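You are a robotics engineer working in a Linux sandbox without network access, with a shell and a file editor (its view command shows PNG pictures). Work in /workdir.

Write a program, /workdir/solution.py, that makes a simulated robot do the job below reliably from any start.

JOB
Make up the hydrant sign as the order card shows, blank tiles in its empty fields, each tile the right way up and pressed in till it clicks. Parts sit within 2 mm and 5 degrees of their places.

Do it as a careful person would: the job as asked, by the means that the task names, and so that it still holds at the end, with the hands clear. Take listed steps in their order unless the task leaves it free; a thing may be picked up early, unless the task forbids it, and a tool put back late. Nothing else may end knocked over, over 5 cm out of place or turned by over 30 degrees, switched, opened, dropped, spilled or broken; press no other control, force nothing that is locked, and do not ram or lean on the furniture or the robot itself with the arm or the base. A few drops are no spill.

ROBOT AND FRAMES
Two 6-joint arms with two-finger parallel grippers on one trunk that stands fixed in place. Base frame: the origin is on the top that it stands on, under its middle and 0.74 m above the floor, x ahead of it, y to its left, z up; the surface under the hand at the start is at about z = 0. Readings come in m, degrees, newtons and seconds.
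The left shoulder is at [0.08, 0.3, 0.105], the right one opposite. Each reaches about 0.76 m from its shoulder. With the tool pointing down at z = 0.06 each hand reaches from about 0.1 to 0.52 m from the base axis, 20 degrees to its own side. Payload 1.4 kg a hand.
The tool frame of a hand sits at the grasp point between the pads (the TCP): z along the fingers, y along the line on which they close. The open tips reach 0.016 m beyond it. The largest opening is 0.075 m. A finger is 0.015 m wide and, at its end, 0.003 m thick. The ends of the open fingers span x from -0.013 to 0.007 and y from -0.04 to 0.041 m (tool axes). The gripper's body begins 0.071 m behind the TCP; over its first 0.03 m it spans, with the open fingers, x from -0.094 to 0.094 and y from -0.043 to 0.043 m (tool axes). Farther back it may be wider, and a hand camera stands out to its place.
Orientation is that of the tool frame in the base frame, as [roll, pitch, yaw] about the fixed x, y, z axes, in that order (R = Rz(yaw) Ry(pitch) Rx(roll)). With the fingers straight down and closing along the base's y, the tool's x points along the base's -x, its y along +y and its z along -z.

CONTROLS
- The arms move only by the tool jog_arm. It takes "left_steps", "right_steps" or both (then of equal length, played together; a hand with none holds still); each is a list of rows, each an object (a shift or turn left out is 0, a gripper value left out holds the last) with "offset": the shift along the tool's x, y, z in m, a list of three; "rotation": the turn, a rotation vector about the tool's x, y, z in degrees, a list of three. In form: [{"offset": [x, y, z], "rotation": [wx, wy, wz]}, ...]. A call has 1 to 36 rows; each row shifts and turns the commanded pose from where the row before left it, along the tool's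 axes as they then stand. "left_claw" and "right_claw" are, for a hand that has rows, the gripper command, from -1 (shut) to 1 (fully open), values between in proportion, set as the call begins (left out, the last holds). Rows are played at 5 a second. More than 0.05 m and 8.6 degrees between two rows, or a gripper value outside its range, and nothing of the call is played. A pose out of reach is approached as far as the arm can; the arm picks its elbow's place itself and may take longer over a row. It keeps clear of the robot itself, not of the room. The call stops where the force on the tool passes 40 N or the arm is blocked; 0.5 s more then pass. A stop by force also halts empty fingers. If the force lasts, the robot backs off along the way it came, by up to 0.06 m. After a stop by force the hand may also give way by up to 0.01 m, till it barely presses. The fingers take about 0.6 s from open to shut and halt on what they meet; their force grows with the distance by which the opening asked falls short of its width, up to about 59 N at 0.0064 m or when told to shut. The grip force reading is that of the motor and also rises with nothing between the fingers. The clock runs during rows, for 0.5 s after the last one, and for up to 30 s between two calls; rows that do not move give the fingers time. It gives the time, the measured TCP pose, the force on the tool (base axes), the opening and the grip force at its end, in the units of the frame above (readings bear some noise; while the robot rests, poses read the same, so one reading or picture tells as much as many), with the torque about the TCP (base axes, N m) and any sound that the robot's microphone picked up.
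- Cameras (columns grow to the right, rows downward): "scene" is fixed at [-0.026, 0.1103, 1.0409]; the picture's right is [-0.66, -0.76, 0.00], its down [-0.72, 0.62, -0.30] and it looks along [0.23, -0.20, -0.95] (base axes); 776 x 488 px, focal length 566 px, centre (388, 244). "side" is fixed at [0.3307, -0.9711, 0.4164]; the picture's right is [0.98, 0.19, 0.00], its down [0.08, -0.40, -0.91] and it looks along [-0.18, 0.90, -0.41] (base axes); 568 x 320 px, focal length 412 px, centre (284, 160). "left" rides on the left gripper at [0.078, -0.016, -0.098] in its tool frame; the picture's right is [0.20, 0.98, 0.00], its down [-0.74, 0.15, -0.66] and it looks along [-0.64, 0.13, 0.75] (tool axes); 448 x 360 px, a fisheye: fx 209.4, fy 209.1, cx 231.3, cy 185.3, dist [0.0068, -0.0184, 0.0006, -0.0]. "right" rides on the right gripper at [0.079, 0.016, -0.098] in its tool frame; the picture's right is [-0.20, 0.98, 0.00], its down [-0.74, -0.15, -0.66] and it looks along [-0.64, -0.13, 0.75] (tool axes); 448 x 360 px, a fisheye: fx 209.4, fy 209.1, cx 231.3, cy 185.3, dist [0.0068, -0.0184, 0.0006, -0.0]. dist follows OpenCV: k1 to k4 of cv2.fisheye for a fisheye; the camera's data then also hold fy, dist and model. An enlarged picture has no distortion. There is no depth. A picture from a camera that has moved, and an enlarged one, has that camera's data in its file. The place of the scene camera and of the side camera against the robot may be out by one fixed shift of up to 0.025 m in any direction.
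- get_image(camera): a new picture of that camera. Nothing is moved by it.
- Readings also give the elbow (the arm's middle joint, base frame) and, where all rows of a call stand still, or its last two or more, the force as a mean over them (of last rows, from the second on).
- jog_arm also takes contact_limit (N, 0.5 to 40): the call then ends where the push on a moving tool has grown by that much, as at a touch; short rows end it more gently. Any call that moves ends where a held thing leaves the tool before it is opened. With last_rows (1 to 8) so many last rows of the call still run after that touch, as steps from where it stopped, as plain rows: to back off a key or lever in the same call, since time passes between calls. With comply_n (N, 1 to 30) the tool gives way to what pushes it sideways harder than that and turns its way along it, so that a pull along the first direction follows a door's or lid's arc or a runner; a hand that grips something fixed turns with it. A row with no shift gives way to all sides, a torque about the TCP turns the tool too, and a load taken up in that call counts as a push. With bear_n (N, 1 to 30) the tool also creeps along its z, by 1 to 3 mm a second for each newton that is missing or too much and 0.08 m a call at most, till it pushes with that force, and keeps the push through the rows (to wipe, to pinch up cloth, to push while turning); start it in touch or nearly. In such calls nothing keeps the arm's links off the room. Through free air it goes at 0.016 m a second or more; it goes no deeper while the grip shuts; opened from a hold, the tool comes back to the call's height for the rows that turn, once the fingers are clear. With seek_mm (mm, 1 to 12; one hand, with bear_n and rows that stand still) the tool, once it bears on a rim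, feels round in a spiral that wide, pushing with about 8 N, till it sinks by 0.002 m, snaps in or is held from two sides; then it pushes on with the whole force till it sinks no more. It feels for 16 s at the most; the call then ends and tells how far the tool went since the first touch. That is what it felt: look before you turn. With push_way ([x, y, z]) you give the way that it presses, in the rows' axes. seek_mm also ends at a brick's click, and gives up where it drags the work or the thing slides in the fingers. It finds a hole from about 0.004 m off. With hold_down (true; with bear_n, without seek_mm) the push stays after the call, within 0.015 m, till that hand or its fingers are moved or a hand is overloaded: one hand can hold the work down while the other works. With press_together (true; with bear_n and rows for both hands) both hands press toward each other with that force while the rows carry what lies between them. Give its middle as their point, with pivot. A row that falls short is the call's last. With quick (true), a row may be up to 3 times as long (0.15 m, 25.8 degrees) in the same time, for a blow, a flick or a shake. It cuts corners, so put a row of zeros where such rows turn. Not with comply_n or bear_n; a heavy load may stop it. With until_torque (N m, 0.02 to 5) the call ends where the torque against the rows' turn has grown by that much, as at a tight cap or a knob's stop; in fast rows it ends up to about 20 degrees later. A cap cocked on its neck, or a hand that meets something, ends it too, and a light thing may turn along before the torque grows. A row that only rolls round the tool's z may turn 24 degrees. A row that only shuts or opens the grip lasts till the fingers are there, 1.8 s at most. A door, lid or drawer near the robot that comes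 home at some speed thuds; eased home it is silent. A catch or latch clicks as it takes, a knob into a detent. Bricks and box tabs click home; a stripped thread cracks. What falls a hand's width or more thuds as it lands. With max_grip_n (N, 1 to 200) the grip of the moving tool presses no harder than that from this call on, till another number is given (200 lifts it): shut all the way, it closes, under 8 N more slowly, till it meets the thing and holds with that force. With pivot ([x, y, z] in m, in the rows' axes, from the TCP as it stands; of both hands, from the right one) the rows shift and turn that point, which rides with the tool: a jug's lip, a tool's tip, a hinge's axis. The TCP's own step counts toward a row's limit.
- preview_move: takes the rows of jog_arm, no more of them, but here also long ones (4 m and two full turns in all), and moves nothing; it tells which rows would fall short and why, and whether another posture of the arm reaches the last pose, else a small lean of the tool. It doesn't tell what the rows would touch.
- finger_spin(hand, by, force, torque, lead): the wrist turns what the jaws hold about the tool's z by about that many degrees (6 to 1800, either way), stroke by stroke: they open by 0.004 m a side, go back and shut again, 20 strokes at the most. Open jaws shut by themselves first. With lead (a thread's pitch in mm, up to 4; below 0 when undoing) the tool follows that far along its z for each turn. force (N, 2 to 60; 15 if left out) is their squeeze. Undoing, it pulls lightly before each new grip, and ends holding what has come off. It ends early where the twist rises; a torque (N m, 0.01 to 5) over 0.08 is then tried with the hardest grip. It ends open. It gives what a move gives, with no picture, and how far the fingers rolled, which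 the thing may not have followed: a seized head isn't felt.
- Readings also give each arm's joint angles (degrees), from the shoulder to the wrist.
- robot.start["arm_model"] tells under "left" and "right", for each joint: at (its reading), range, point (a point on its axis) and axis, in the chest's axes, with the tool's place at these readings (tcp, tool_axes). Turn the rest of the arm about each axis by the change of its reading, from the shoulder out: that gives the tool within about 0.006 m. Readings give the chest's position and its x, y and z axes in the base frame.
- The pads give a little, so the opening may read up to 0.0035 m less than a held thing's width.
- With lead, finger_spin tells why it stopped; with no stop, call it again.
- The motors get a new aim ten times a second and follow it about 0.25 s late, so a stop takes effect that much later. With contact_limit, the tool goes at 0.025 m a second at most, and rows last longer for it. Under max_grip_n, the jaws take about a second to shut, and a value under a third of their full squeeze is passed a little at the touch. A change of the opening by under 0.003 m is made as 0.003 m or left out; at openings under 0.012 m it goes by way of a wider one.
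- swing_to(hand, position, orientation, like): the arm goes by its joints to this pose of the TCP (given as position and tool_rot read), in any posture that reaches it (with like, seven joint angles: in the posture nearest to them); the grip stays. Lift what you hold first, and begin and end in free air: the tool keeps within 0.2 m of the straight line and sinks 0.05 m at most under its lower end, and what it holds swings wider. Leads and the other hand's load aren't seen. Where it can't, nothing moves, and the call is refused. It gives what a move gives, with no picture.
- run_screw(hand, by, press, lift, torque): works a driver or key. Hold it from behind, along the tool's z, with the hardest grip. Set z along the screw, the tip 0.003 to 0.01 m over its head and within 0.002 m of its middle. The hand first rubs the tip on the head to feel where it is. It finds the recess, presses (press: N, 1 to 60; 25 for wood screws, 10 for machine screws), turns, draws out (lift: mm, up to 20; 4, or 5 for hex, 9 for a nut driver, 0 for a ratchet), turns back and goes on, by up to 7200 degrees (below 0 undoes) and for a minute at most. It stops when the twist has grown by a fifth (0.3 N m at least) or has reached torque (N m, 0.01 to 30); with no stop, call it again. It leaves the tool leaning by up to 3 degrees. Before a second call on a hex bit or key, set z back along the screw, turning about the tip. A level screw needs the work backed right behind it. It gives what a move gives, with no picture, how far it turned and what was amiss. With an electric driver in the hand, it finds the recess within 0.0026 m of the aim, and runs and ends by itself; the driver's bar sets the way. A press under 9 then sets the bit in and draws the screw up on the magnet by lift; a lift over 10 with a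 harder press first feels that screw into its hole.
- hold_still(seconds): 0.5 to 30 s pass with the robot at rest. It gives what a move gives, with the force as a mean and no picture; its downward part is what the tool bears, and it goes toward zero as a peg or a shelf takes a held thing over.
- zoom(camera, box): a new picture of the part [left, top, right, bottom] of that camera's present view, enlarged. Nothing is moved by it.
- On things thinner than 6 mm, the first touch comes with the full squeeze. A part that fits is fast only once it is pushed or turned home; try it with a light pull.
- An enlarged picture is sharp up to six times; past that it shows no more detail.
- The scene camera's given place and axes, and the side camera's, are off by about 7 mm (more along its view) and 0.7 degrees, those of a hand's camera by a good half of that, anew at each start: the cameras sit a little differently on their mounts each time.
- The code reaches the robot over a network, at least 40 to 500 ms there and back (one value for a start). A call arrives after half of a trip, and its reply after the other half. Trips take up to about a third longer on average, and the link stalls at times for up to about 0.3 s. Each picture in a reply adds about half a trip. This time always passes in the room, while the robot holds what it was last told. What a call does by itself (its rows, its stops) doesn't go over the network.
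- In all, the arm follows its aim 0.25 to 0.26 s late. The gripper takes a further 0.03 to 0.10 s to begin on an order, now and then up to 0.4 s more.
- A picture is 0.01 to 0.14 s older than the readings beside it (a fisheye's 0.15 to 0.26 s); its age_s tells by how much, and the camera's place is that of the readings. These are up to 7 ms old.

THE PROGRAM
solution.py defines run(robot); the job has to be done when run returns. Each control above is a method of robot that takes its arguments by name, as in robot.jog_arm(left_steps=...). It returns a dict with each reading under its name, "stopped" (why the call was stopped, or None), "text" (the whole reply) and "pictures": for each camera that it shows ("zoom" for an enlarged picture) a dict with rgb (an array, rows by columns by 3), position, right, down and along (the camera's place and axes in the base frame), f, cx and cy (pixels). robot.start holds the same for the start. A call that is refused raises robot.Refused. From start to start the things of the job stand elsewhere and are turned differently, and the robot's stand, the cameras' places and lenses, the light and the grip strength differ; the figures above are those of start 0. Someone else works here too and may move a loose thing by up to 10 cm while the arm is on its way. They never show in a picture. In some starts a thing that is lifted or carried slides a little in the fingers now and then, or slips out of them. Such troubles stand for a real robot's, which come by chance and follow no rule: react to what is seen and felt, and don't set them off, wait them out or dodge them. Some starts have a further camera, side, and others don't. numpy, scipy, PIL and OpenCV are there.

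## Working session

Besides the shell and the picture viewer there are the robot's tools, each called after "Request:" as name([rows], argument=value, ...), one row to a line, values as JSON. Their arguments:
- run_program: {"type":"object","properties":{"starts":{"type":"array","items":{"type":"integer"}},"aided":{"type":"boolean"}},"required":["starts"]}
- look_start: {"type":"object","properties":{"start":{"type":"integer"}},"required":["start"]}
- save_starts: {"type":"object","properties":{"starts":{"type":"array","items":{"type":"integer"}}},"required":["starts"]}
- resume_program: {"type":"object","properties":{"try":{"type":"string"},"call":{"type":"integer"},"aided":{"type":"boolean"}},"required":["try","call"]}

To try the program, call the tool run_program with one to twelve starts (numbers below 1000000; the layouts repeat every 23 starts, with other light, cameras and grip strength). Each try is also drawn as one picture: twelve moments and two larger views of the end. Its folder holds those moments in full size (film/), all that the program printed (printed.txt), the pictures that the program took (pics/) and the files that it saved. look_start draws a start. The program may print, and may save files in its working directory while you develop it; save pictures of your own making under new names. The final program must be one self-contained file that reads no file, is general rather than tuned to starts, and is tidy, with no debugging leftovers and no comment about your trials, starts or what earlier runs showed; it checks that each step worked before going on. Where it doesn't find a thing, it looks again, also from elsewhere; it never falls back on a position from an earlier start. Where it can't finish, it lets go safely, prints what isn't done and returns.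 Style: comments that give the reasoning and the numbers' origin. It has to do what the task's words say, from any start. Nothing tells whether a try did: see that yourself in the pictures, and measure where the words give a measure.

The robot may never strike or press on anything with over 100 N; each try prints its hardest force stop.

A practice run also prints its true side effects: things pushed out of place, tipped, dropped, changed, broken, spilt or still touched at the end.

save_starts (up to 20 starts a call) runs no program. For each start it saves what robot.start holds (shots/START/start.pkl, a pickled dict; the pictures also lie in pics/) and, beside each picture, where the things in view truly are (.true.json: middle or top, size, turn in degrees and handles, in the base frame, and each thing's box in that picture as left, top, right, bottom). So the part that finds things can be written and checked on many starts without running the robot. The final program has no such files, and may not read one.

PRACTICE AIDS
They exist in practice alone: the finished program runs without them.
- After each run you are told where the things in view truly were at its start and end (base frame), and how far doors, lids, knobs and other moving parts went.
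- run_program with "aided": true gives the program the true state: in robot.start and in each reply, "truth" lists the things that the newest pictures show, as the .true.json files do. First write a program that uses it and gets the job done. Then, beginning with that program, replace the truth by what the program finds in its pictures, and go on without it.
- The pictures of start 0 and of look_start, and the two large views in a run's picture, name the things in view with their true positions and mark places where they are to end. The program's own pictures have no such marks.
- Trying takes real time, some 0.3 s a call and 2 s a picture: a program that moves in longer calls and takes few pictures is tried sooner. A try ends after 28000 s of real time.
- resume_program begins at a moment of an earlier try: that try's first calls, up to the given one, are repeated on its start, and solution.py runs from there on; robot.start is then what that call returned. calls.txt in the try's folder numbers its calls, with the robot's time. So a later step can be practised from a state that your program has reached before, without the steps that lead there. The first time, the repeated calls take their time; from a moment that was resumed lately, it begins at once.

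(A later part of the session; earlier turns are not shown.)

```bash
cd /workdir; ls -R runs/003_start0 | head -70; cat runs/003_start0/calls.txt | cut -c1-200; cat runs/003_start0/printed.txt | cut -c1-900 | head -120
```

```text
runs/003_start0:
calls.txt
film
film.png
pics
printed.txt
solution.py

runs/003_start0/film:
00_0s.png
01_0s.png
02_0s.png
03_5s.png
04_5s.png
05_5s.png
06_5s.png
07_5s.png
08_5s.png
09_9s.png
10_9s.png
11_9s.png

runs/003_start0/pics:
000_left.json
000_left.png
000_right.json
000_right.png
000_scene.json
000_scene.png
000_side.json
000_side.png
001_zoom.json
001_zoom.png
002_zoom.json
002_zoom.png
003_zoom.json
003_zoom.png
004_zoom.json
004_zoom.png
008_right.json
008_right.png
010_zoom.json
010_zoom.png
014_right.json
014_right.png
015_zoom.json
015_zoom.png
016_zoom.json
016_zoom.png
1 0.1 s zoom
2 0.4 s zoom
3 0.7 s zoom
4 1.0 s zoom
5 2.7 s jog_arm
6 3.8 s jog_arm
7 5.0 s swing_to
8 5.1 s get_image
9 5.4 s zoom
10 6.7 s hold_still
11 6.8 s preview_move
12 8.2 s swing_to
13 8.4 s get_image
14 8.7 s zoom
15 9.0 s zoom
/workdir/runs/003_start0 True
2.71 times; it has an f, cx and cy of its own
{'position': array([-0.026 ,  0.1103,  1.0409]), 'right': array([-0.655 , -0.7557,  0.    ]), 'down': array([-0.721 ,  0.6249, -0.2996]), 'along': array([ 0.2264, -0.1962, -0.9541]), 'f': 1534.2, 'cx': 484.2, 'cy': 336.2, 'age_s': 0.03, 'rgb': (488, 776, 3)}
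{'position': array([-0.026 ,  0.1103,  1.0409]), 'right': array([-0.655 , -0.7557,  0.    ]), 'down': array([-0.721 ,  0.6249, -0.2996]), 'along': array([ 0.2264, -0.1962, -0.9541]), 'f': 3452.0, 'cx': 680.8, 'cy': 451.4, 'age_s': 0.042, 'rgb': (488, 776, 3)}
{'position': array([-0.026 ,  0.1103,  1.0409]), 'right': array([-0.655 , -0.7557,  0.    ]), 'down': array([-0.721 ,  0.6249, -0.2996]), 'along': array([ 0.2264, -0.1962, -0.9541]), 'f': 1131.8, 'cx': 776.0, 'cy': 488.0, 'age_s': 0.021, 'rgb': (488, 776, 3)}
{'position': array([ 0.3212, -0.2806,  0.2217]), 'right': array([2.036e-01, 9.790e-01, 1.000e-04]), 'down': array([ 0.758 , -0.1577,  0.6329]), 'along': array([ 0.6197, -0.1289, -0.7742]), 'f': 584.1, 'cx': 263.2, 'cy': 372.9, 'age_s': 0.189, 'rgb': (448, 448, 3)}
time_s: 2.7
left_position: [0.3988, 0.2957, 0.1205]
left_tool_rot: [-179.6, -0.5, 180.0]
left_wrist_force: [-0.7, -0.7, -0.1]
left_torque: [0.0, 0.01, 0.0]
left_width: 0.075
left_grip_force: 0.1
left_joint angles: [0.5, 25.3, 0.0, 74.6, 80.5, 89.6, 0.5]
left_elbow: [0.1929, 0.2991, 0.3439]
right_position: [0.2979, -0.2483, 0.123]
right_tool_rot: [180.0, -2.1, -179.9]
right_wrist_force: [1.1, 0.1, 0.5]
right_torque: [-0.01, 0.01, 0.03]
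right_width: 0.075
right_grip_force: 0.1
right_joint angles: [10.2, 5.0, 0.0, 100.2, 76.8, 89.6, 10.1]
right_elbow: [0.1019, -0.2921, 0.368]
right joints allow a turn about the tool's z of: [110.0, -130.0]
chest position: [-0.0, -0.0001, 0.1051]
chest axes: [[1.0, 0.0, 0.0], [0.0, 1.0, 0.0], [0.0, 0.0, 1.0]]
{'stopped': None, 'time_s': 2.7, 'left_position': [0.3988, 0.2957, 0.1205], 'left_tool_rot': [-179.6, -0.5, 180.0], 'left_wrist_force': [-0.7, -0.7, -0.1], 'left_torque': [0.0, 0.01, 0.0], 'left_width': 0.075, 'left_grip_force': 0.1, 'left_joint angles': [0.5, 25.3, 0.0, 74.6, 80.5, 89.6, 0.5], 'left_elbow': [0.1929, 0.2991, 0.3439], 'right_position': [0.2979, -0.2483, 0.123], 'right_tool_rot': [180.0, -2.1, -179.9], 'right_wrist_force': [1.1, 0.1, 0.5], 'right_torque': [-0.01, 0.01, 0.03], 'right_width': 0.075, 'right_grip_force': 0.1, 'right_joint angles': [10.2, 5.0, 0.0, 100.2, 76.8, 89.6, 10.1], 'right_elbow': [0.1019, -0.2921, 0.368], "right joints allow a turn about the tool's z of": [110.0, -130.0], 'chest position': [-0.0, -0.0001, 0.1051], 'chest axes': [[1.0, 0.0, 0.0], [0.0, 1.0, 0.0], [0.0, 0.0, 1.0]]} []
{'stopped': None, 'time_s': 3.8, 'left_position': [0.3988, 0.2957, 0.1205], 'left_tool_rot': [-179.6, -0.5, 180.0], 'left_wrist_force': [1.1, 0.2, -0.9], 'left_mean force': [0.07, 0.32, 0.36], 'left_torque': [0.02, 0.02, 0.0], 'left_width': 0.075, 'left_grip_force': 0.1, 'left_joint angles': [0.5, 25.3, 0.0, 74.6, 80.5, 89.6, 0.5], 'left_elbow': [0.1929, 0.2991, 0.3439], 'right_position': [0.2978, -0.2483, 0.1229], 'right_tool_rot': [180.0, -2.1, -179.9], 'right_wrist_force': [1.1, 0.1, 0.3], 'right_mean force': [1.07, 0.17, 0.47], 'right_torque': [0.01, 0.0, 0.04], 'right_width': 0.075, 'right_grip_force': 0.1, 'right_joint angles': [10.2, 5.0, 0.0, 100.2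, 76.9, 89.6, 10.1], 'right_elbow': [0.1028, -0.292, 0.3679], "right joints allow a turn about the tool's z of": [110.0, -130.0], 'chest position': [-0.0, -0.0001, 0.1051], 'chest axes': [[1.0, 0.0, 0.0], [0.0, 1.0, 0.0], [0.0, 0.0, 1.0
time_s: 5.0
left_position: [0.3987, 0.2961, 0.1205]
left_tool_rot: [-179.6, -0.4, -179.9]
left_wrist_force: [0.6, -0.4, -0.3]
left_torque: [0.0, -0.04, 0.02]
left_width: 0.075
left_grip_force: 0.1
left_joint angles: [0.4, 25.3, 0.0, 74.6, 80.5, 89.6, 0.5]
left_elbow: [0.1929, 0.2991, 0.3439]
right_position: [0.3298, -0.1016, 0.062]
right_tool_rot: [179.6, 0.1, -180.0]
right_wrist_force: [-3.3, -2.0, -0.1]
right_torque: [0.01, -0.01, 0.07]
right_width: 0.075
right_grip_force: 0.1
right_joint angles: [32.2, 22.7, 0.0, 91.6, 65.4, 89.7, 32.2]
right_elbow: [0.1631, -0.2349, 0.3491]
chest position: [-0.0, -0.0001, 0.1051]
chest axes: [[1.0, 0.0, 0.0], [0.0, 1.0, 0.0], [0.0, 0.0, 1.0]]
{'stopped': None, 'time_s': 5.0, 'left_position': [0.3987, 0.2961, 0.1205], 'left_tool_rot': [-179.6, -0.4, -179.9], 'left_wrist_force': [0.6, -0.4, -0.3], 'left_torque': [0.0, -0.04, 0.02], 'left_width': 0.075, 'left_grip_force': 0.1, 'left_joint angles': [0.4, 25.3, 0.0, 74.6, 80.5, 89.6, 0.5], 'left_elbow': [0.1929, 0.2991, 0.3439], 'right_position': [0.3298, -0.1016, 0.062], 'right_tool_rot': [179.6, 0.1, -180.0], 'right_wrist_force': [-3.3, -2.0, -0.1], 'right_torque': [0.01, -0.01, 0.07], 'right_width': 0.075, 'right_grip_force': 0.1, 'right_joint angles': [32.2, 22.7, 0.0, 91.6, 65.4, 89.7, 32.2], 'right_elbow': [0.1631, -0.2349, 0.3491], 'chest position': [-0.0, -0.0001, 0.1051], 'chest axes': [[1.0, 0.0, 0.0], [0.0, 1.0, 0.0], [0.0, 0.0, 1.0]]} []
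{'stopped': None, 'taken': ''} ['right']
{'position': array([ 0.2504, -0.0858,  0.1602]), 'right': array([0.1993, 0.9799, 0.0096]), 'down': array([ 0.7374, -0.1564,  0.6571]), 'along': array([ 0.6454, -0.1239, -0.7537]), 'f': 425.1, 'cx': 212.4, 'cy': 401.1, 'age_s': 0.201, 'rgb': (448, 448, 3)}
time_s: 6.7
left_position: [0.3988, 0.2957, 0.1205]
left_tool_rot: [-179.6, -0.5, 180.0]
left_wrist_force: [0.7, -0.7, 0.2]
left_mean force: [-0.03, -0.08, -0.05]
left_torque: [0.03, 0.0, -0.03]
left_width: 0.075
left_grip_force: 0.0
left_joint angles: [0.5, 25.3, 0.0, 74.6, 80.5, 89.6, 0.5]
left_elbow: [0.1929, 0.2991, 0.3439]
right_position: [0.3292, -0.1007, 0.0617]
right_tool_rot: [179.6, 0.1, -179.8]
right_wrist_force: [-0.4, -1.5, 0.1]
right_mean force: [-1.16, -0.78, 0.01]
right_torque: [-0.02, -0.04, 0.0]
right_width: 0.075
right_grip_force: 0.2
right_joint angles: [32.3, 22.8, 0.0, 91.6, 65.3, 89.7, 32.2]
right_elbow: [0.1629, -0.2351, 0.3483]
chest position: [-0.0, -0.0001, 0.1051]
chest axes: [[1.0, 0.0, 0.0], [0.0, 1.0, 0.0], [0.0, 0.0, 1.0]]
right hand would fall short: row 1 (row 1: joint 4 at its end (1 is at the shoulder); short by 0.101 m and 0.0 degrees; no clear posture reaches the last pose from here; it does with the tool turned by [21.0, -21.0, 0.0] degrees about the base axes)
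{'stopped': None, 'time_s': 8.2, 'left_position': [0.3987, 0.2957, 0.1205], 'left_tool_rot': [-179.6, -0.5, 180.0], 'left_wrist_force': [-0.2, 0.1, 0.0], 'left_torque': [-0.03, -0.02, 0.03], 'left_width': 0.075, 'left_grip_force': 0.0, 'left_joint angles': [0.5, 25.3, 0.0, 74.6, 80.5, 89.6, 0.5], 'left_elbow': [0.1929, 0.2991, 0.3439], 'right_position': [0.3305, -0.0999, 0.0578], 'right_tool_rot': [179.7, -0.2, -90.1], 'right_wrist_force': [0.8, 1.9, 1.5], 'right_torque': [-0.03, -0.02, -0.03], 'right_width': 0.075, 'right_grip_force': 0.1, 'right_joint angles': [42.0, 22.0, 0.0, 93.6, 64.7, 89.9, -47.9], 'right_elbow': [0.1482, -0.2199, 0.35], 'chest position': [-0.0, -0.0001, 0.1051], 'chest axes': [[1.0, 0.0, 0.0], [0.0, 1.0, 0.0], [0.0, 0.0, 1.0]]} []
{'stopped': None, 'taken': ''} ['right']
{'position': array([ 0.3144, -0.1788,  0.1566]), 'right': array([-0.9787,  0.2055,  0.0044]), 'down': array([0.1583, 0.7392, 0.6546]), 'along': array([ 0.1313,  0.6413, -0.756 ]), 'f': 425.1, 'cx': 212.4, 'cy': 401.1, 'age_s': 0.201, 'rgb': (448, 448, 3)}
{'position': array([ 0.3307, -0.9711,  0.4164]), 'right': array([0.9813, 0.1924, 0.    ]), 'down': array([ 0.0782, -0.3989, -0.9137]), 'along': array([-0.1758,  0.8966, -0.4065]), 'f': 1648.3, 'cx': 0.0, 'cy': 80.0, 'age_s': 0.027, 'rgb': (320, 568, 3)}
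[{'name': 'letter tile', 'centre': [0.227, -0.402, 0.005], 'size': [0.025, 0.038, 0.009], 'yaw': -122.0, 'tilt': 0, 'foot_top_z': [0.0, 0.009]}, {'name': 'digit tile', 'centre': [0.286, 0.223, 0.005], 'size': [0.025, 0.038, 0.009], 'yaw': -123.0, 'tilt': 0, 'foot_top_z': [0.0, 0.009]}, {'name': 'digit tile', 'centre': [0.422, -0.304, 0.005], 'size': [0.025, 0.038, 0.009], 'yaw': 138.0, 'tilt': 0, 'foot_top_z': [0.0, 0.009]}, {'name': 'digit tile', 'centre': [0.239, 0.068, 0.005], 'size': [0.025, 0.038, 0.009], 'yaw': -87.0, 'tilt': 0, 'foot_top_z': [0.0, 0.009]}, {'name': 'number tile', 'centre': [0.434, -0.367, 0.005], 'size': [0.05, 0.024, 0.009], 'yaw': -141.0, 'tilt': 0, 'foot_top_z': [0.0, 0.009]}, {'name': 'digit tile', 'centre': [0.343, -0.495, 0.005], 'size': [0.025, 0.038, 0.009], 'yaw': 63.0, 'tilt': 0, 'foot_top_z': [0.0, 0.009]}, {'name': 'digit tile', 'centre': [0.305, 0.08,
```

View /workdir/runs/003_start0/film.png

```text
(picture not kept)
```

```bash
cd /workdir; cat > dev/mont.py <<'E'
import sys, cv2, numpy as np
def mont(ims, cols, out=None, scale=1.0, labels=None):
    ims=[cv2.imread(i) if isinstance(i,str) else i for i in ims]
    ims=[cv2.cvtColor(i,cv2.COLOR_GRAY2BGR) if i.ndim==2 else i for i in ims]
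    if scale!=1: ims=[cv2.resize(i,None,fx=scale,fy=scale,interpolation=cv2.INTER_AREA if scale<1 else cv2.INTER_CUBIC) for i in ims]
    H=max(i.shape[0] for i in ims);W=max(i.shape[1] for i in ims)
    rows=-(-len(ims)//cols)
    o=np.zeros((rows*H,cols*W,3),np.uint8)
    for k,i in enumerate(ims):
        y,x=k//cols*H,k%cols*W
        o[y:y+i.shape[0],x:x+i.shape[1]]=i
        if labels: cv2.putText(o,str(labels[k]),(x+3,y+14),0,.45,(0,255,255),1)
    if out: cv2.imwrite(out,o)
    return o
if __name__=='__main__':
    fs=sys.argv[4:]
    mont(fs,int(sys.argv[2]),sys.argv[1],float(sys.argv[3]),[f.split('/')[-1][:-4] for f in fs])
E
cd runs/003_start0/pics; python3 /workdir/dev/mont.py /workdir/view/a.png 2 1 001_zoom.png 002_zoom.png 003_zoom.png 016_zoom.png;  python3 /workdir/dev/mont.py /workdir/view/b.png 3 1.1 004_zoom.png 008_right.png 010_zoom.png 014_right.png 015_zoom.png
```

```text
(no output)
```

View /workdir/view/a.png

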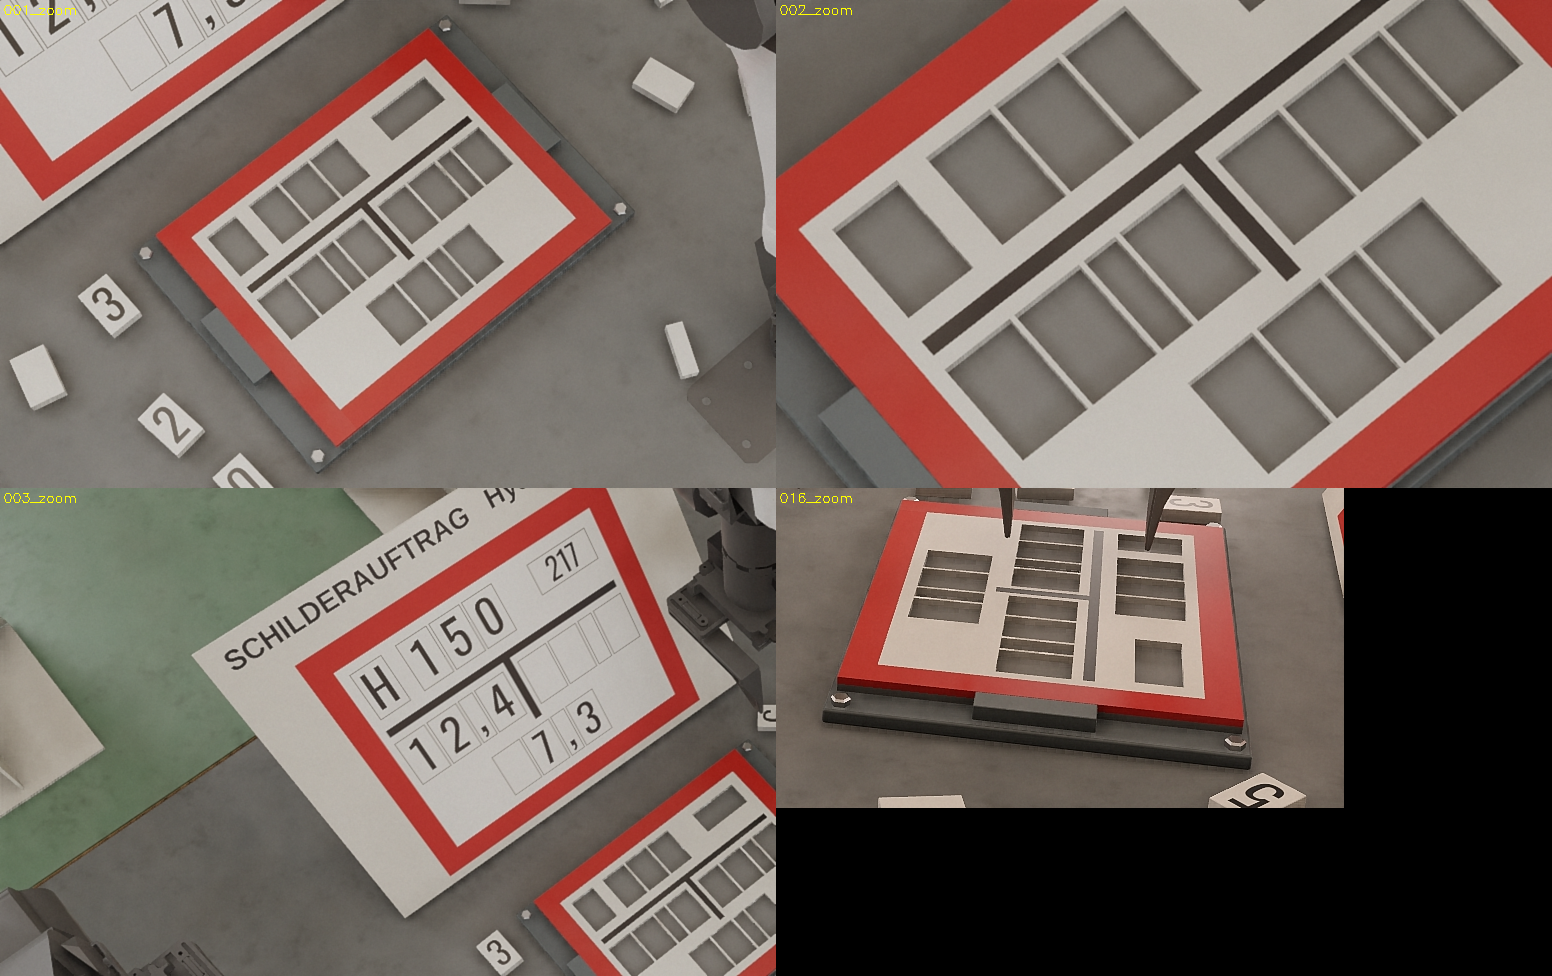

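View /workdir/view/b.png

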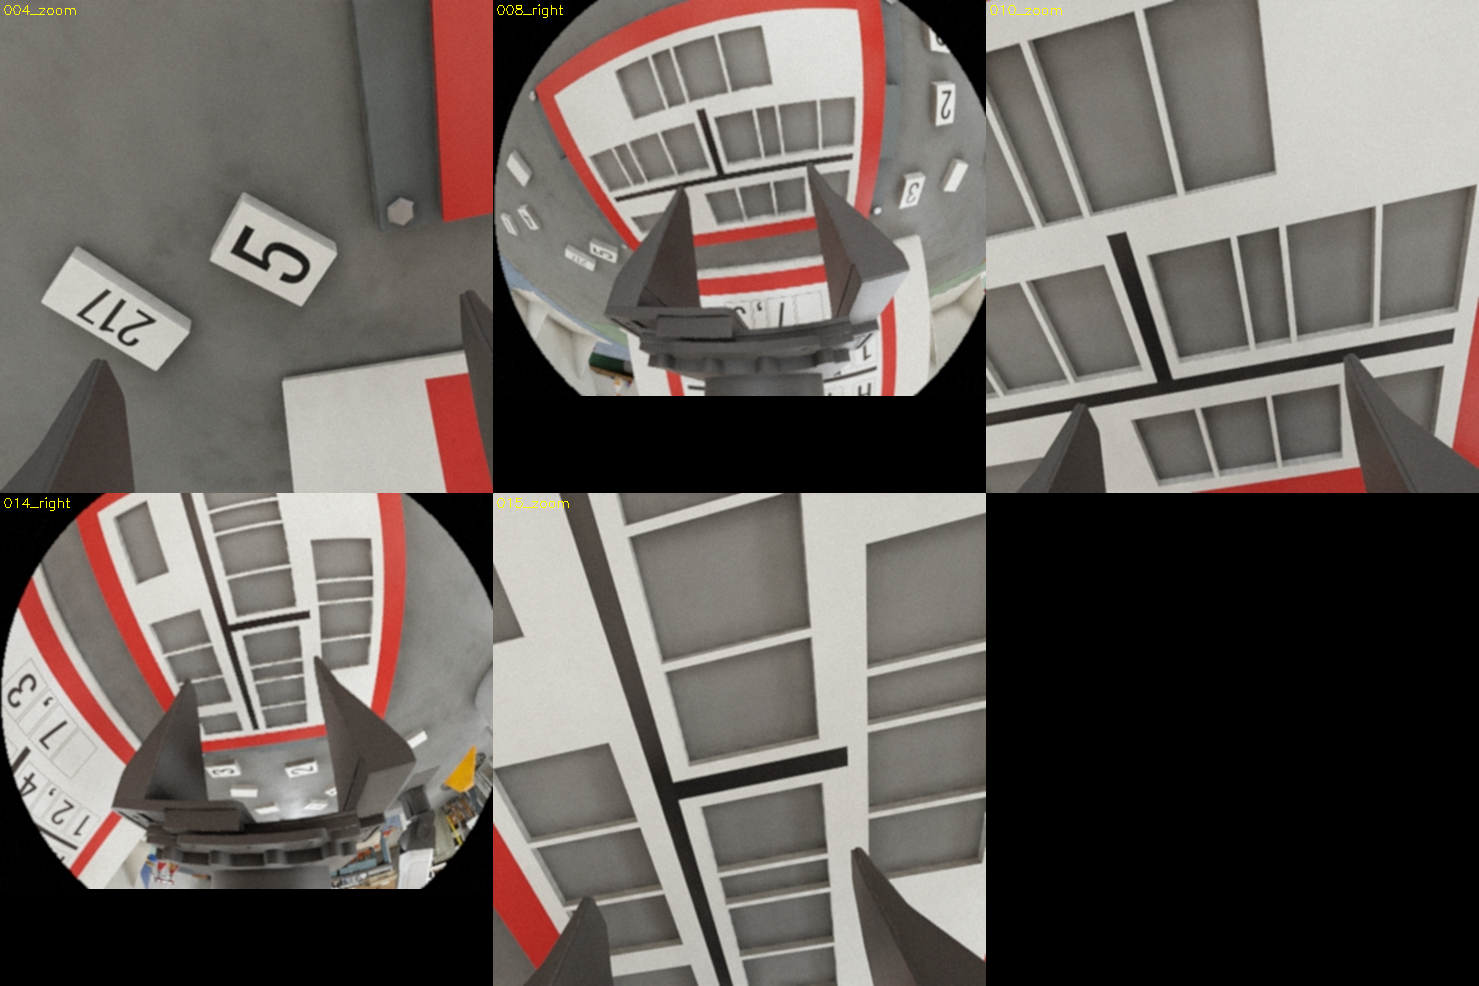

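```bash
cd /workdir; cat > dev/m1.py <<'E'
import cv2, numpy as np, json
from scipy.ndimage import map_coordinates, gaussian_filter
from scipy.optimize import least_squares
def load(p):
    c=json.load(open(p+'.json')); c={k:(np.array(v) if isinstance(v,list) else v) for k,v in c.items()}
    c['rgb']=cv2.imread(p+'.png')[:,:,::-1].copy(); return c
def hit(c,u,v,z):
    d=c['along']+c['right']*(u-c['cx'])/c['f']+c['down']*(v-c['cy'])/c['f']
    return c['position']+d*(z-c['position'][2])/d[2]
c=load('runs/003_start0/pics/001_zoom')
im=c['rgb'].astype(float)
red=im[...,0]-im[...,1]
def refine(quad,img):
    L=[]
    for i in range(4):
        a,b=np.array(quad[i],float),np.array(quad[(i+1)%4],float)
        t=(b-a)/np.linalg.norm(b-a); n=np.array([-t[1],t[0]])
        pts=[]
        for s in np.linspace(.08,.92,60):
            p=a+(b-a)*s; o=np.linspace(-4,4,81)
            q=p+o[:,None]*n
            v=map_coordinates(img,[q[:,1],q[:,0]],order=3)
            g=np.abs(np.gradient(v)); k=g.argmax(); w=g*(np.abs(o-o[k])<1.5)
            pts.append(p+n*(w*o).sum()/w.sum())
        vx,vy,x0,y0=cv2.fitLine(np.array(pts,np.float32),cv2.DIST_HUBER,0,.01,.01).ravel()
        L.append(np.cross([x0,y0,1],[x0+vx,y0+vy,1]))
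    return np.array([(lambda p:p[:2]/p[2])(np.cross(L[i-1],L[i])) for i in range(4)])
inner=refine([(193,238),(425,59),(575,218),(337,409)],im[...,1])
outer=refine([(157,236),(430,29),(611,220),(338,445)],red)
for q in(inner,outer):
  for z in(0.015,):
    P=np.array([hit(c,*p,z) for p in q]); print(np.round(np.linalg.norm(P-np.roll(P,-1,0),axis=1)*1000,1),P.mean(0))
H=cv2.getPerspectiveTransform(np.float32(outer),np.float32([[-125,100],[125,100],[125,-100],[-125,-100]]))
print(cv2.perspectiveTransform(inner[None],H))
# tile size for scale
for q in ([(79,298),(107,274),(140,311),(112,334)],):
    q=refine(q,im[...,1]);P=np.array([hit(c,*p,.009) for p in q]); print(np.round(np.linalg.norm(P-np.roll(P,-1,0),axis=1)*1000,1),P.mean(0))
S=np.array([[5,0,700],[0,-5,550],[0,0,1.]])
cv2.imwrite('view/a.png',cv2.warpPerspective(c['rgb'][...,::-1],S@H,(1400,1100),flags=cv2.INTER_CUBIC))
E
python3 dev/m1.py
```

```text
[218.6 168.1 218.4 168.4] [ 0.32643674 -0.09980862  0.015     ]
[255.1 205.1 254.9 205.8] [ 0.3260392  -0.09964575  0.015     ]
[[[-107.00395068   82.2250134 ]
  [ 107.21223369   82.33571693]
  [ 107.15662128  -81.52736009]
  [-106.96181983  -81.44151081]]]
[26.  38.4 26.5 42.7] [0.41122179 0.08387446 0.009     ]
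```

View /workdir/view/a.png

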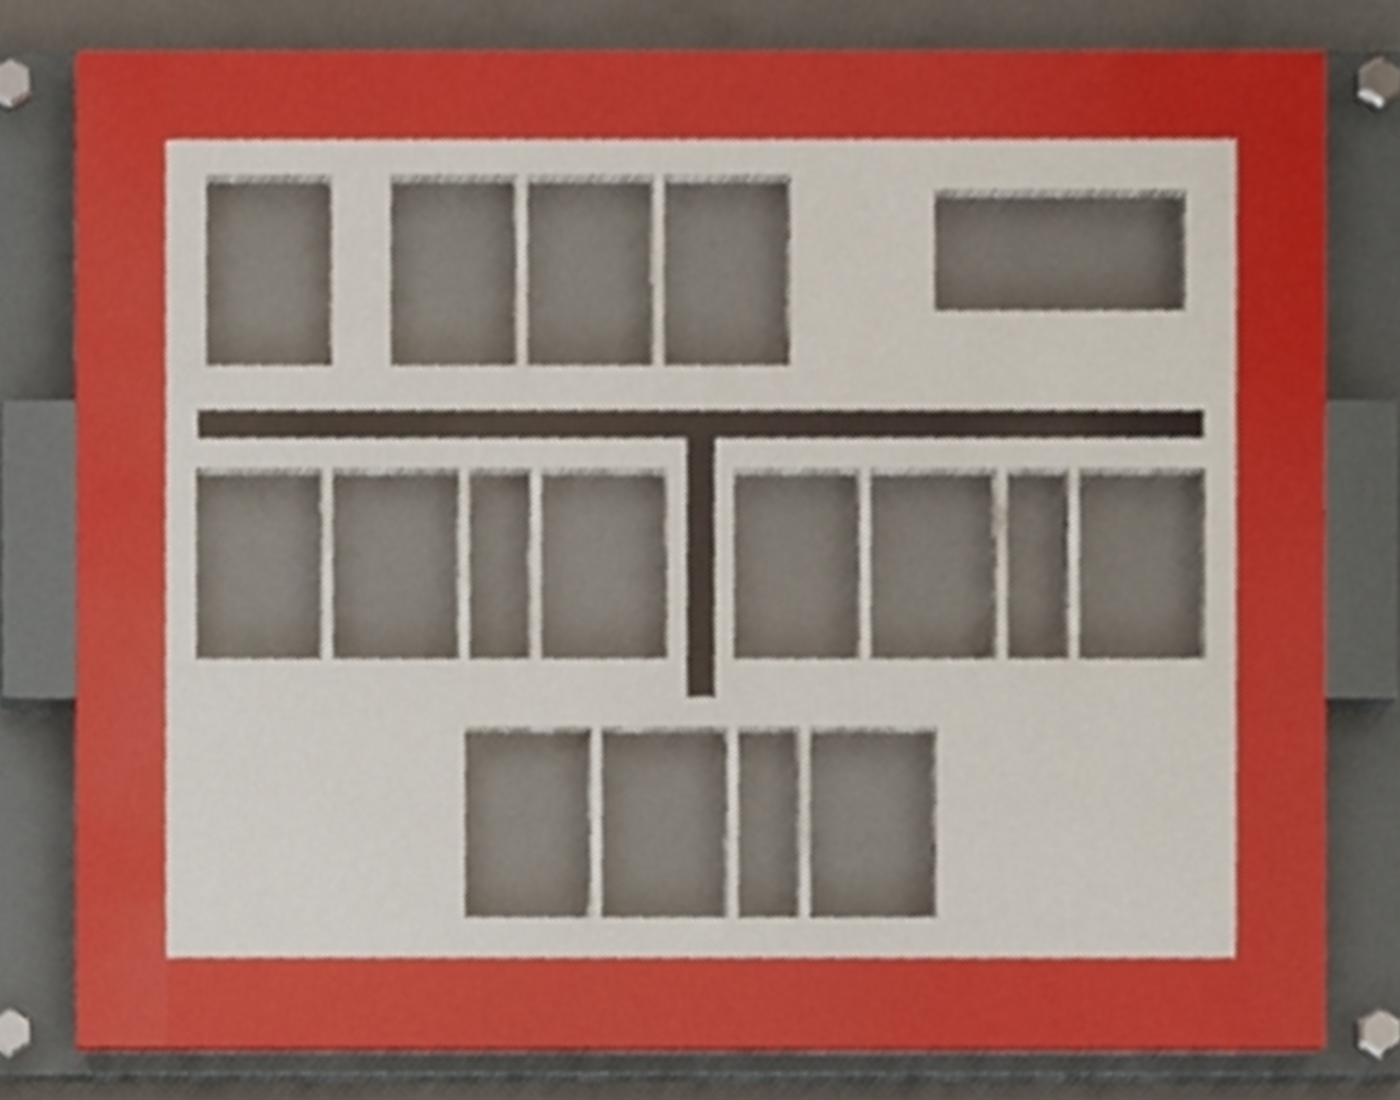

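```bash
cd /workdir; cat > solution.py <<'E'
import numpy as np, os, sys, pickle, time
from scipy.spatial.transform import Rotation as Rot
def show(tag,r,h='right'):
    print(tag,'t',r['time_s'],np.round(np.array(r[h+'_position'])*1000,1),r[h+'_tool_rot'],r[h+'_joint angles'],'F',r[h+'_wrist_force'],r.get(h+'_mean force'),r['stopped'])
def run(robot):
    r=robot.zoom(camera='side',box=[380,200,450,260])
    r=robot.zoom(camera='side',box=[325,260,385,300])
    for b in ([260,170,390,251],[290,215,420,296],[320,125,450,206],[330,170,460,251]):
        r=robot.zoom(camera='scene',box=b)
    r=robot.swing_to(hand='right',position=[0.33,-0.1,0.05],orientation=[180,0,-90]); show('swing',r)
    for k in range(3):
        r=robot.jog_arm(right_steps=[{'offset':[0,0,0]}]); show('zero',r)
    for ax in range(3):
        for sg in (1,-1):
            for k in range(7):
                o=[0,0,0];o[ax]=sg*0.0007
                r=robot.jog_arm(right_steps=[{'offset':o}]); show(f'ax{ax} {sg}',r)
    for k in range(3):
        r=robot.hold_still(seconds=1); show('hold',r)
    for k in range(4):
        r=robot.jog_arm(right_steps=[{'rotation':[0,0,.5]}]); show(f'rz',r)
    for k in range(4):
        r=robot.jog_arm(right_steps=[{'rotation':[.5,0,0]}]); show(f'rx',r)
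E
```

```text
(no output)
```

Request:
run_program(starts=[0])

```text
start 0: the program ran to its end; ended at 55 s after 63 calls; force stops 0; side effects: none; picture: runs/004_start0/film.png
truly, at the start (base frame, m): letter tile middle [0.227, -0.402, 0.005], turned -122.0 degrees; digit tile middle [0.286, 0.223, 0.005], turned -123.0 degrees; digit tile middle [0.422, -0.304, 0.005], turned 138.0 degrees; digit tile middle [0.239, 0.068, 0.005], turned -87.0 degrees; number tile middle [0.434, -0.367, 0.005], turned -141.0 degrees; digit tile middle [0.343, -0.495, 0.005], turned 63.0 degrees; digit tile middle [0.305, 0.08, 0.005], turned -82.0 degrees; comma tile middle [0.35, 0.312, 0.005], turned -173.0 degrees; digit tile middle [0.343, -0.407, 0.005], turned -96.0 degrees; blank tile middle [0.275, -0.35, 0.005], turned -74.0 degrees; blank tile middle [0.391, 0.128, 0.005], turned -103.0 degrees; narrow blank tile middle [0.117, -0.221, 0.005], turned 65.0 degrees; blank tile middle [0.15, 0.069, 0.005], turned -55.0 degrees; blank tile middle [0.37, 0.21, 0.005], turned -76.0 degrees; digit tile middle [0.25, 0.163, 0.005], turned -57.0 degrees; comma tile middle [0.108, -0.514, 0.005], turned -169.0 degrees
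truly, at the end (base frame, m): letter tile middle [0.227, -0.402, 0.005], turned -122.0 degrees; digit tile middle [0.286, 0.223, 0.005], turned -123.0 degrees; digit tile middle [0.422, -0.304, 0.005], turned 138.0 degrees; digit tile middle [0.239, 0.068, 0.005], turned -87.0 degrees; number tile middle [0.434, -0.367, 0.005], turned -141.0 degrees; digit tile middle [0.343, -0.495, 0.005], turned 63.0 degrees; digit tile middle [0.305, 0.08, 0.005], turned -82.0 degrees; comma tile middle [0.35, 0.312, 0.005], turned -173.0 degrees; digit tile middle [0.343, -0.407, 0.005], turned -96.0 degrees; blank tile middle [0.275, -0.35, 0.005], turned -74.0 degrees; blank tile middle [0.391, 0.128, 0.005], turned -103.0 degrees; narrow blank tile middle [0.117, -0.221, 0.005], turned 65.0 degrees; blank tile middle [0.15, 0.069, 0.005], turned -55.0 degrees; blank tile middle [0.37, 0.21, 0.005], turned -76.0 degrees; digit tile middle [0.25, 0.163, 0.005], turned -57.0 degrees; comma tile middle [0.108, -0.514, 0.005], turned -169.0 degrees
47.8] F [0.1, -0.4, 0.2] None None
ax2 1 t 36.6 [330.4 -99.8  46.6] [-179.9, 0.2, -90.1] [42.1, 22.0, 0.0, 96.1, 61.6, 89.9, -47.8] F [-1.6, -0.5, 1.5] None None
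ax2 -1 t 37.5 [330.2 -99.6  46.6] [-179.9, 0.2, -90.1] [42.1, 22.0, 0.0, 96.1, 61.6, 89.9, -47.8] F [0.6, 0.3, -0.1] None None
ax2 -1 t 38.3 [330.  -99.6  46.7] [-179.9, 0.2, -90.1] [42.1, 22.0, 0.0, 96.1, 61.6, 89.9, -47.8] F [-0.4, 1.3, 0.8] None None
ax2 -1 t 39.2 [ 329.9 -100.3   46.8] [180.0, 0.1, -90.1] [42.1, 22.0, 0.0, 96.1, 61.8, 89.9, -47.8] F [-0.7, 0.3, 0.3] None None
ax2 -1 t 40.1 [ 329.9 -100.3   46.8] [180.0, 0.1, -90.1] [42.1, 22.0, 0.0, 96.1, 61.8, 89.9, -47.8] F [0.5, -1.1, 0.1] None None
ax2 -1 t 41.0 [ 329.1 -100.5   47.1] [179.9, 0.0, -90.1] [42.1, 22.0, 0.0, 96.1, 62.0, 89.9, -47.8] F [-1.3, -0.5, 0.2] None None
ax2 -1 t 41.9 [ 329.2 -100.8   47.1] [179.9, 0.0, -90.1] [42.1, 22.0, 0.0, 96.1, 62.0, 89.9, -47.8] F [-0.5, -0.5, -0.6] None None
ax2 -1 t 42.8 [ 328.3 -101.    47.3] [179.7, -0.1, -90.1] [42.1, 22.0, 0.0, 96.1, 62.2, 89.9, -47.8] F [-0.1, -0.5, -0.2] None None
hold t 44.4 [ 328.4 -100.9   47.4] [179.8, -0.1, -90.1] [42.1, 22.0, 0.0, 96.0, 62.2, 89.9, -47.8] F [-1.1, -0.3, -0.4] [-0.41, -0.35, -0.57] None
hold t 46.1 [ 328.5 -100.8   47.5] [179.8, -0.1, -90.1] [42.1, 22.0, 0.0, 96.0, 62.2, 89.9, -47.8] F [-0.3, -0.5, -0.8] [-0.12, -0.16, -0.38] None
hold t 47.8 [ 328.5 -100.8   47.5] [179.8, -0.1, -90.1] [42.1, 22.0, 0.0, 96.0, 62.2, 89.9, -47.8] F [-0.4, 0.9, -0.7] [-0.21, -0.46, -0.52] None
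rz t 48.7 [329.3 -99.8  49.6] [179.9, 0.0, -90.4] [42.1, 22.0, 0.0, 95.5, 62.6, 89.9, -47.5] F [-1.5, -1.6, -0.1] None None
rz t 49.6 [329.3 -99.7  49.6] [179.9, 0.0, -90.6] [42.1, 22.0, 0.0, 95.5, 62.6, 89.9, -47.3] F [-0.3, -0.6, -0.5] None None
rz t 50.5 [ 329.3 -100.1   49.6] [179.9, 0.0, -91.1] [42.0, 22.0, 0.0, 95.4, 62.6, 89.9, -46.8] F [-2.0, -1.3, -1.0] None None
rz t 51.4 [ 329.2 -100.3   49.6] [179.9, 0.0, -91.6] [42.0, 22.0, 0.0, 95.4, 62.6, 89.9, -46.4] F [-1.8, -0.8, -0.1] None None
rx t 52.2 [330.5 -99.2  49.7] [-179.6, 0.2, -91.8] [42.1, 22.0, 0.0, 95.5, 62.1, 90.2, -46.2] F [0.0, 0.2, 0.4] None None
rx t 53.1 [330.1 -98.8  49.6] [-179.4, 0.1, -91.6] [42.3, 22.0, 0.0, 95.5, 62.0, 90.4, -46.1] F [1.6, 0.9, 0.3] None None
rx t 54.0 [329.6 -99.5  47.4] [-179.2, -0.1, -92.0] [42.3, 21.9, 0.0, 96.1, 61.5, 90.6, -45.7] F [1.8, 1.5, 0.6] None None
rx t 54.9 [329.4 -99.9  47.6] [-178.5, -0.1, -92.0] [42.5, 21.4, 0.0, 96.8, 60.8, 91.1, -45.5] F [1.0, 0.5, -1.0] None None
```

```bash
cd /workdir; cat runs/004_start0/printed.txt | cut -c1-130 | head -40; cd runs/004_start0/pics; python3 /workdir/dev/mont.py /workdir/view/a.png 2 1.3 001_zoom.png 002_zoom.png
```

```text
swing t 2.9 [330.9 -98.1  47.8] [179.8, 0.2, -90.5] [42.1, 22.6, 0.0, 95.0, 62.4, 89.7, -47.4] F [-0.1, 0.5, -0.2] None None
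zero t 3.8 [330.8 -98.2  47.8] [180.0, 0.0, -90.3] [42.2, 22.6, 0.0, 95.1, 62.4, 90.0, -47.5] F [0.6, 1.2, 0.2] [1.05, 0.77, 0.45]
zero t 4.7 [330.8 -98.2  47.8] [180.0, 0.0, -90.3] [42.2, 22.6, 0.0, 95.1, 62.4, 90.0, -47.5] F [-0.7, 0.1, 0.3] [0.92, 0.75, 0.56
zero t 5.6 [330.8 -98.2  47.8] [179.9, 0.0, -90.3] [42.2, 22.6, 0.0, 95.1, 62.4, 90.0, -47.5] F [0.6, 0.6, 0.8] [0.82, 0.52, 0.04]
ax0 1 t 6.5 [330.7 -98.4  47.7] [179.9, 0.0, -90.3] [42.2, 22.6, 0.0, 95.1, 62.4, 90.0, -47.5] F [0.6, 2.3, -0.3] None None
ax0 1 t 7.4 [329.5 -99.9  47.2] [179.8, -0.2, -90.3] [42.2, 22.4, 0.0, 95.5, 62.3, 90.0, -47.5] F [2.2, 0.1, -0.4] None None
ax0 1 t 8.3 [ 329.2 -100.6   47.3] [179.7, -0.2, -90.2] [42.1, 22.2, 0.0, 95.8, 62.3, 90.0, -47.7] F [1.1, 1.4, 0.2] None None
ax0 1 t 9.1 [ 329.3 -100.8   47.3] [179.7, -0.2, -90.2] [42.1, 22.2, 0.0, 95.8, 62.4, 90.0, -47.7] F [1.6, 1.1, -0.1] None None
ax0 1 t 10.0 [ 329.  -102.1   47.2] [179.7, -0.3, -90.1] [41.9, 22.1, 0.0, 96.0, 62.4, 90.0, -47.9] F [0.0, -0.3, -0.6] None None
ax0 1 t 10.9 [ 329.3 -102.4   47.3] [179.7, -0.2, -90.2] [41.9, 22.1, 0.0, 96.0, 62.4, 90.0, -47.9] F [0.8, 0.9, 0.2] None None
ax0 1 t 11.8 [ 329.4 -102.5   47.3] [179.7, -0.2, -90.1] [41.9, 22.0, 0.0, 96.0, 62.3, 90.0, -48.0] F [1.0, 1.7, 0.2] None None
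ax0 -1 t 12.7 [ 329.3 -102.6   47.3] [179.7, -0.3, -90.1] [41.9, 22.1, 0.0, 96.0, 62.4, 90.0, -48.0] F [0.0, 0.6, 0.8] None None
ax0 -1 t 13.6 [ 329.4 -102.6   47.3] [179.7, -0.3, -90.1] [41.9, 22.0, 0.0, 96.0, 62.4, 90.0, -48.0] F [-0.1, 0.2, 0.2] None None
ax0 -1 t 14.5 [ 329.1 -102.3   47.3] [179.7, -0.3, -90.1] [41.9, 22.1, 0.0, 96.0, 62.4, 90.0, -48.0] F [0.3, 0.8, -0.1] None None
ax0 -1 t 15.3 [ 329.1 -102.3   47.4] [179.7, -0.3, -90.1] [41.9, 22.0, 0.0, 96.0, 62.4, 90.0, -48.0] F [0.3, -0.2, -0.5] None None
ax0 -1 t 16.2 [ 329.3 -102.4   47.4] [179.6, -0.2, -90.1] [41.8, 22.1, 0.0, 95.9, 62.4, 89.9, -48.0] F [-1.3, -0.9, -0.9] None Non
ax0 -1 t 17.1 [ 329.1 -102.    47.5] [179.7, -0.2, -90.1] [41.9, 22.1, 0.0, 95.9, 62.4, 89.9, -48.0] F [0.5, -0.3, -0.4] None None
ax0 -1 t 18.0 [ 328.9 -101.8   47.5] [179.7, -0.2, -90.0] [42.0, 22.1, 0.0, 95.9, 62.4, 89.9, -48.0] F [-0.7, 0.0, -0.3] None None
ax1 1 t 18.9 [ 328.6 -101.1   47.7] [179.7, -0.2, -89.9] [42.1, 22.0, 0.0, 95.9, 62.4, 89.9, -48.0] F [0.2, -0.6, -0.4] None None
ax1 1 t 19.8 [ 328.6 -100.9   47.7] [179.7, -0.2, -89.9] [42.1, 22.0, 0.0, 95.9, 62.4, 89.9, -48.0] F [0.6, -0.4, -0.3] None None
ax1 1 t 20.6 [ 328.2 -101.    47.8] [179.7, -0.2, -89.9] [42.1, 22.0, 0.0, 95.9, 62.5, 89.9, -48.0] F [0.4, -0.2, -0.9] None None
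ax1 1 t 21.5 [ 328.4 -100.9   47.8] [179.7, -0.2, -89.9] [42.1, 22.0, 0.0, 95.9, 62.4, 89.9, -48.0] F [1.5, 0.0, 0.2] None None
ax1 1 t 22.4 [ 328.  -100.2   47.8] [179.7, -0.2, -89.9] [42.3, 22.0, 0.0, 95.9, 62.4, 89.9, -47.8] F [0.4, 1.0, 0.9] None None
ax1 1 t 23.3 [ 326.9 -100.4   47.6] [179.6, -0.2, -89.9] [42.3, 22.0, 0.0, 96.1, 62.4, 89.9, -47.8] F [1.1, 0.8, 0.3] None None
ax1 1 t 24.2 [ 326.9 -100.4   47.6] [179.6, -0.3, -89.9] [42.3, 22.0, 0.0, 96.1, 62.4, 89.9, -47.8] F [0.9, 1.2, -0.4] None None
ax1 -1 t 25.1 [ 326.8 -100.4   47.6] [179.6, -0.3, -89.9] [42.4, 22.0, 0.0, 96.1, 62.4, 89.9, -47.8] F [1.2, 0.5, -0.2] None None
ax1 -1 t 25.9 [ 327.1 -100.7   47.5] [179.6, -0.3, -89.9] [42.3, 22.0, 0.0, 96.1, 62.4, 89.9, -47.8] F [1.3, 0.3, 0.6] None None
ax1 -1 t 26.8 [ 327.1 -100.7   47.6] [179.6, -0.3, -89.9] [42.3, 22.0, 0.0, 96.1, 62.4, 89.9, -47.8] F [0.9, 0.0, -0.2] None None
ax1 -1 t 27.7 [ 327.  -100.8   47.6] [179.6, -0.3, -89.9] [42.3, 22.0, 0.0, 96.1, 62.4, 89.9, -47.8] F [-1.0, -0.4, 0.3] None None
ax1 -1 t 28.6 [ 327.2 -100.8   47.7] [179.6, -0.3, -90.0] [42.3, 22.0, 0.0, 96.1, 62.4, 89.9, -47.8] F [0.1, 0.2, 0.1] None None
ax1 -1 t 29.5 [ 328.2 -100.7   48.2] [179.7, -0.1, -90.0] [42.2, 22.0, 0.0, 95.9, 62.4, 89.9, -47.8] F [-1.1, -0.4, -0.3] None Non
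ax1 -1 t 30.4 [ 328.4 -101.    48.2] [179.7, -0.1, -90.1] [42.1, 22.0, 0.0, 95.9, 62.4, 89.9, -47.8] F [-1.4, -0.3, -1.1] None Non
ax2 1 t 31.3 [ 328.5 -100.9   48.2] [179.7, -0.1, -90.1] [42.1, 22.0, 0.0, 95.9, 62.4, 89.9, -47.8] F [0.0, -0.1, -0.2] None None
ax2 1 t 32.1 [ 328.4 -100.6   48.2] [179.8, -0.1, -90.0] [42.2, 22.0, 0.0, 95.9, 62.4, 89.9, -47.8] F [-0.1, -0.1, -1.3] None None
ax2 1 t 33.0 [ 328.7 -100.7   48.2] [179.8, -0.1, -90.1] [42.1, 22.0, 0.0, 95.9, 62.4, 89.9, -47.8] F [0.0, -0.7, 0.0] None None
ax2 1 t 33.9 [ 328.8 -100.6   48.2] [179.8, -0.1, -90.1] [42.1, 22.0, 0.0, 95.8, 62.4, 89.9, -47.8] F [0.2, 0.0, 0.2] None None
ax2 1 t 34.8 [ 329.1 -100.    48.1] [179.9, 0.1, -90.1] [42.1, 22.0, 0.0, 95.9, 62.1, 89.9, -47.8] F [-0.1, -0.4, 0.2] None None
ax2 1 t 35.7 [330.  -99.2  47.9] [-179.9, 0.2, -90.1] [42.2, 22.0, 0.0, 95.9, 61.9, 89.9, -47.8] F [0.1, -0.4, 0.2] None None
ax2 1 t 36.6 [330.4 -99.8  46.6] [-179.9, 0.2, -90.1] [42.1, 22.0, 0.0, 96.1, 61.6, 89.9, -47.8] F [-1.6, -0.5, 1.5] None None
ax2 -1 t 37.5 [330.2 -99.6  46.6] [-179.9, 0.2, -90.1] [42.1, 22.0, 0.0, 96.1, 61.6, 89.9, -47.8] F [0.6, 0.3, -0.1] None None
```

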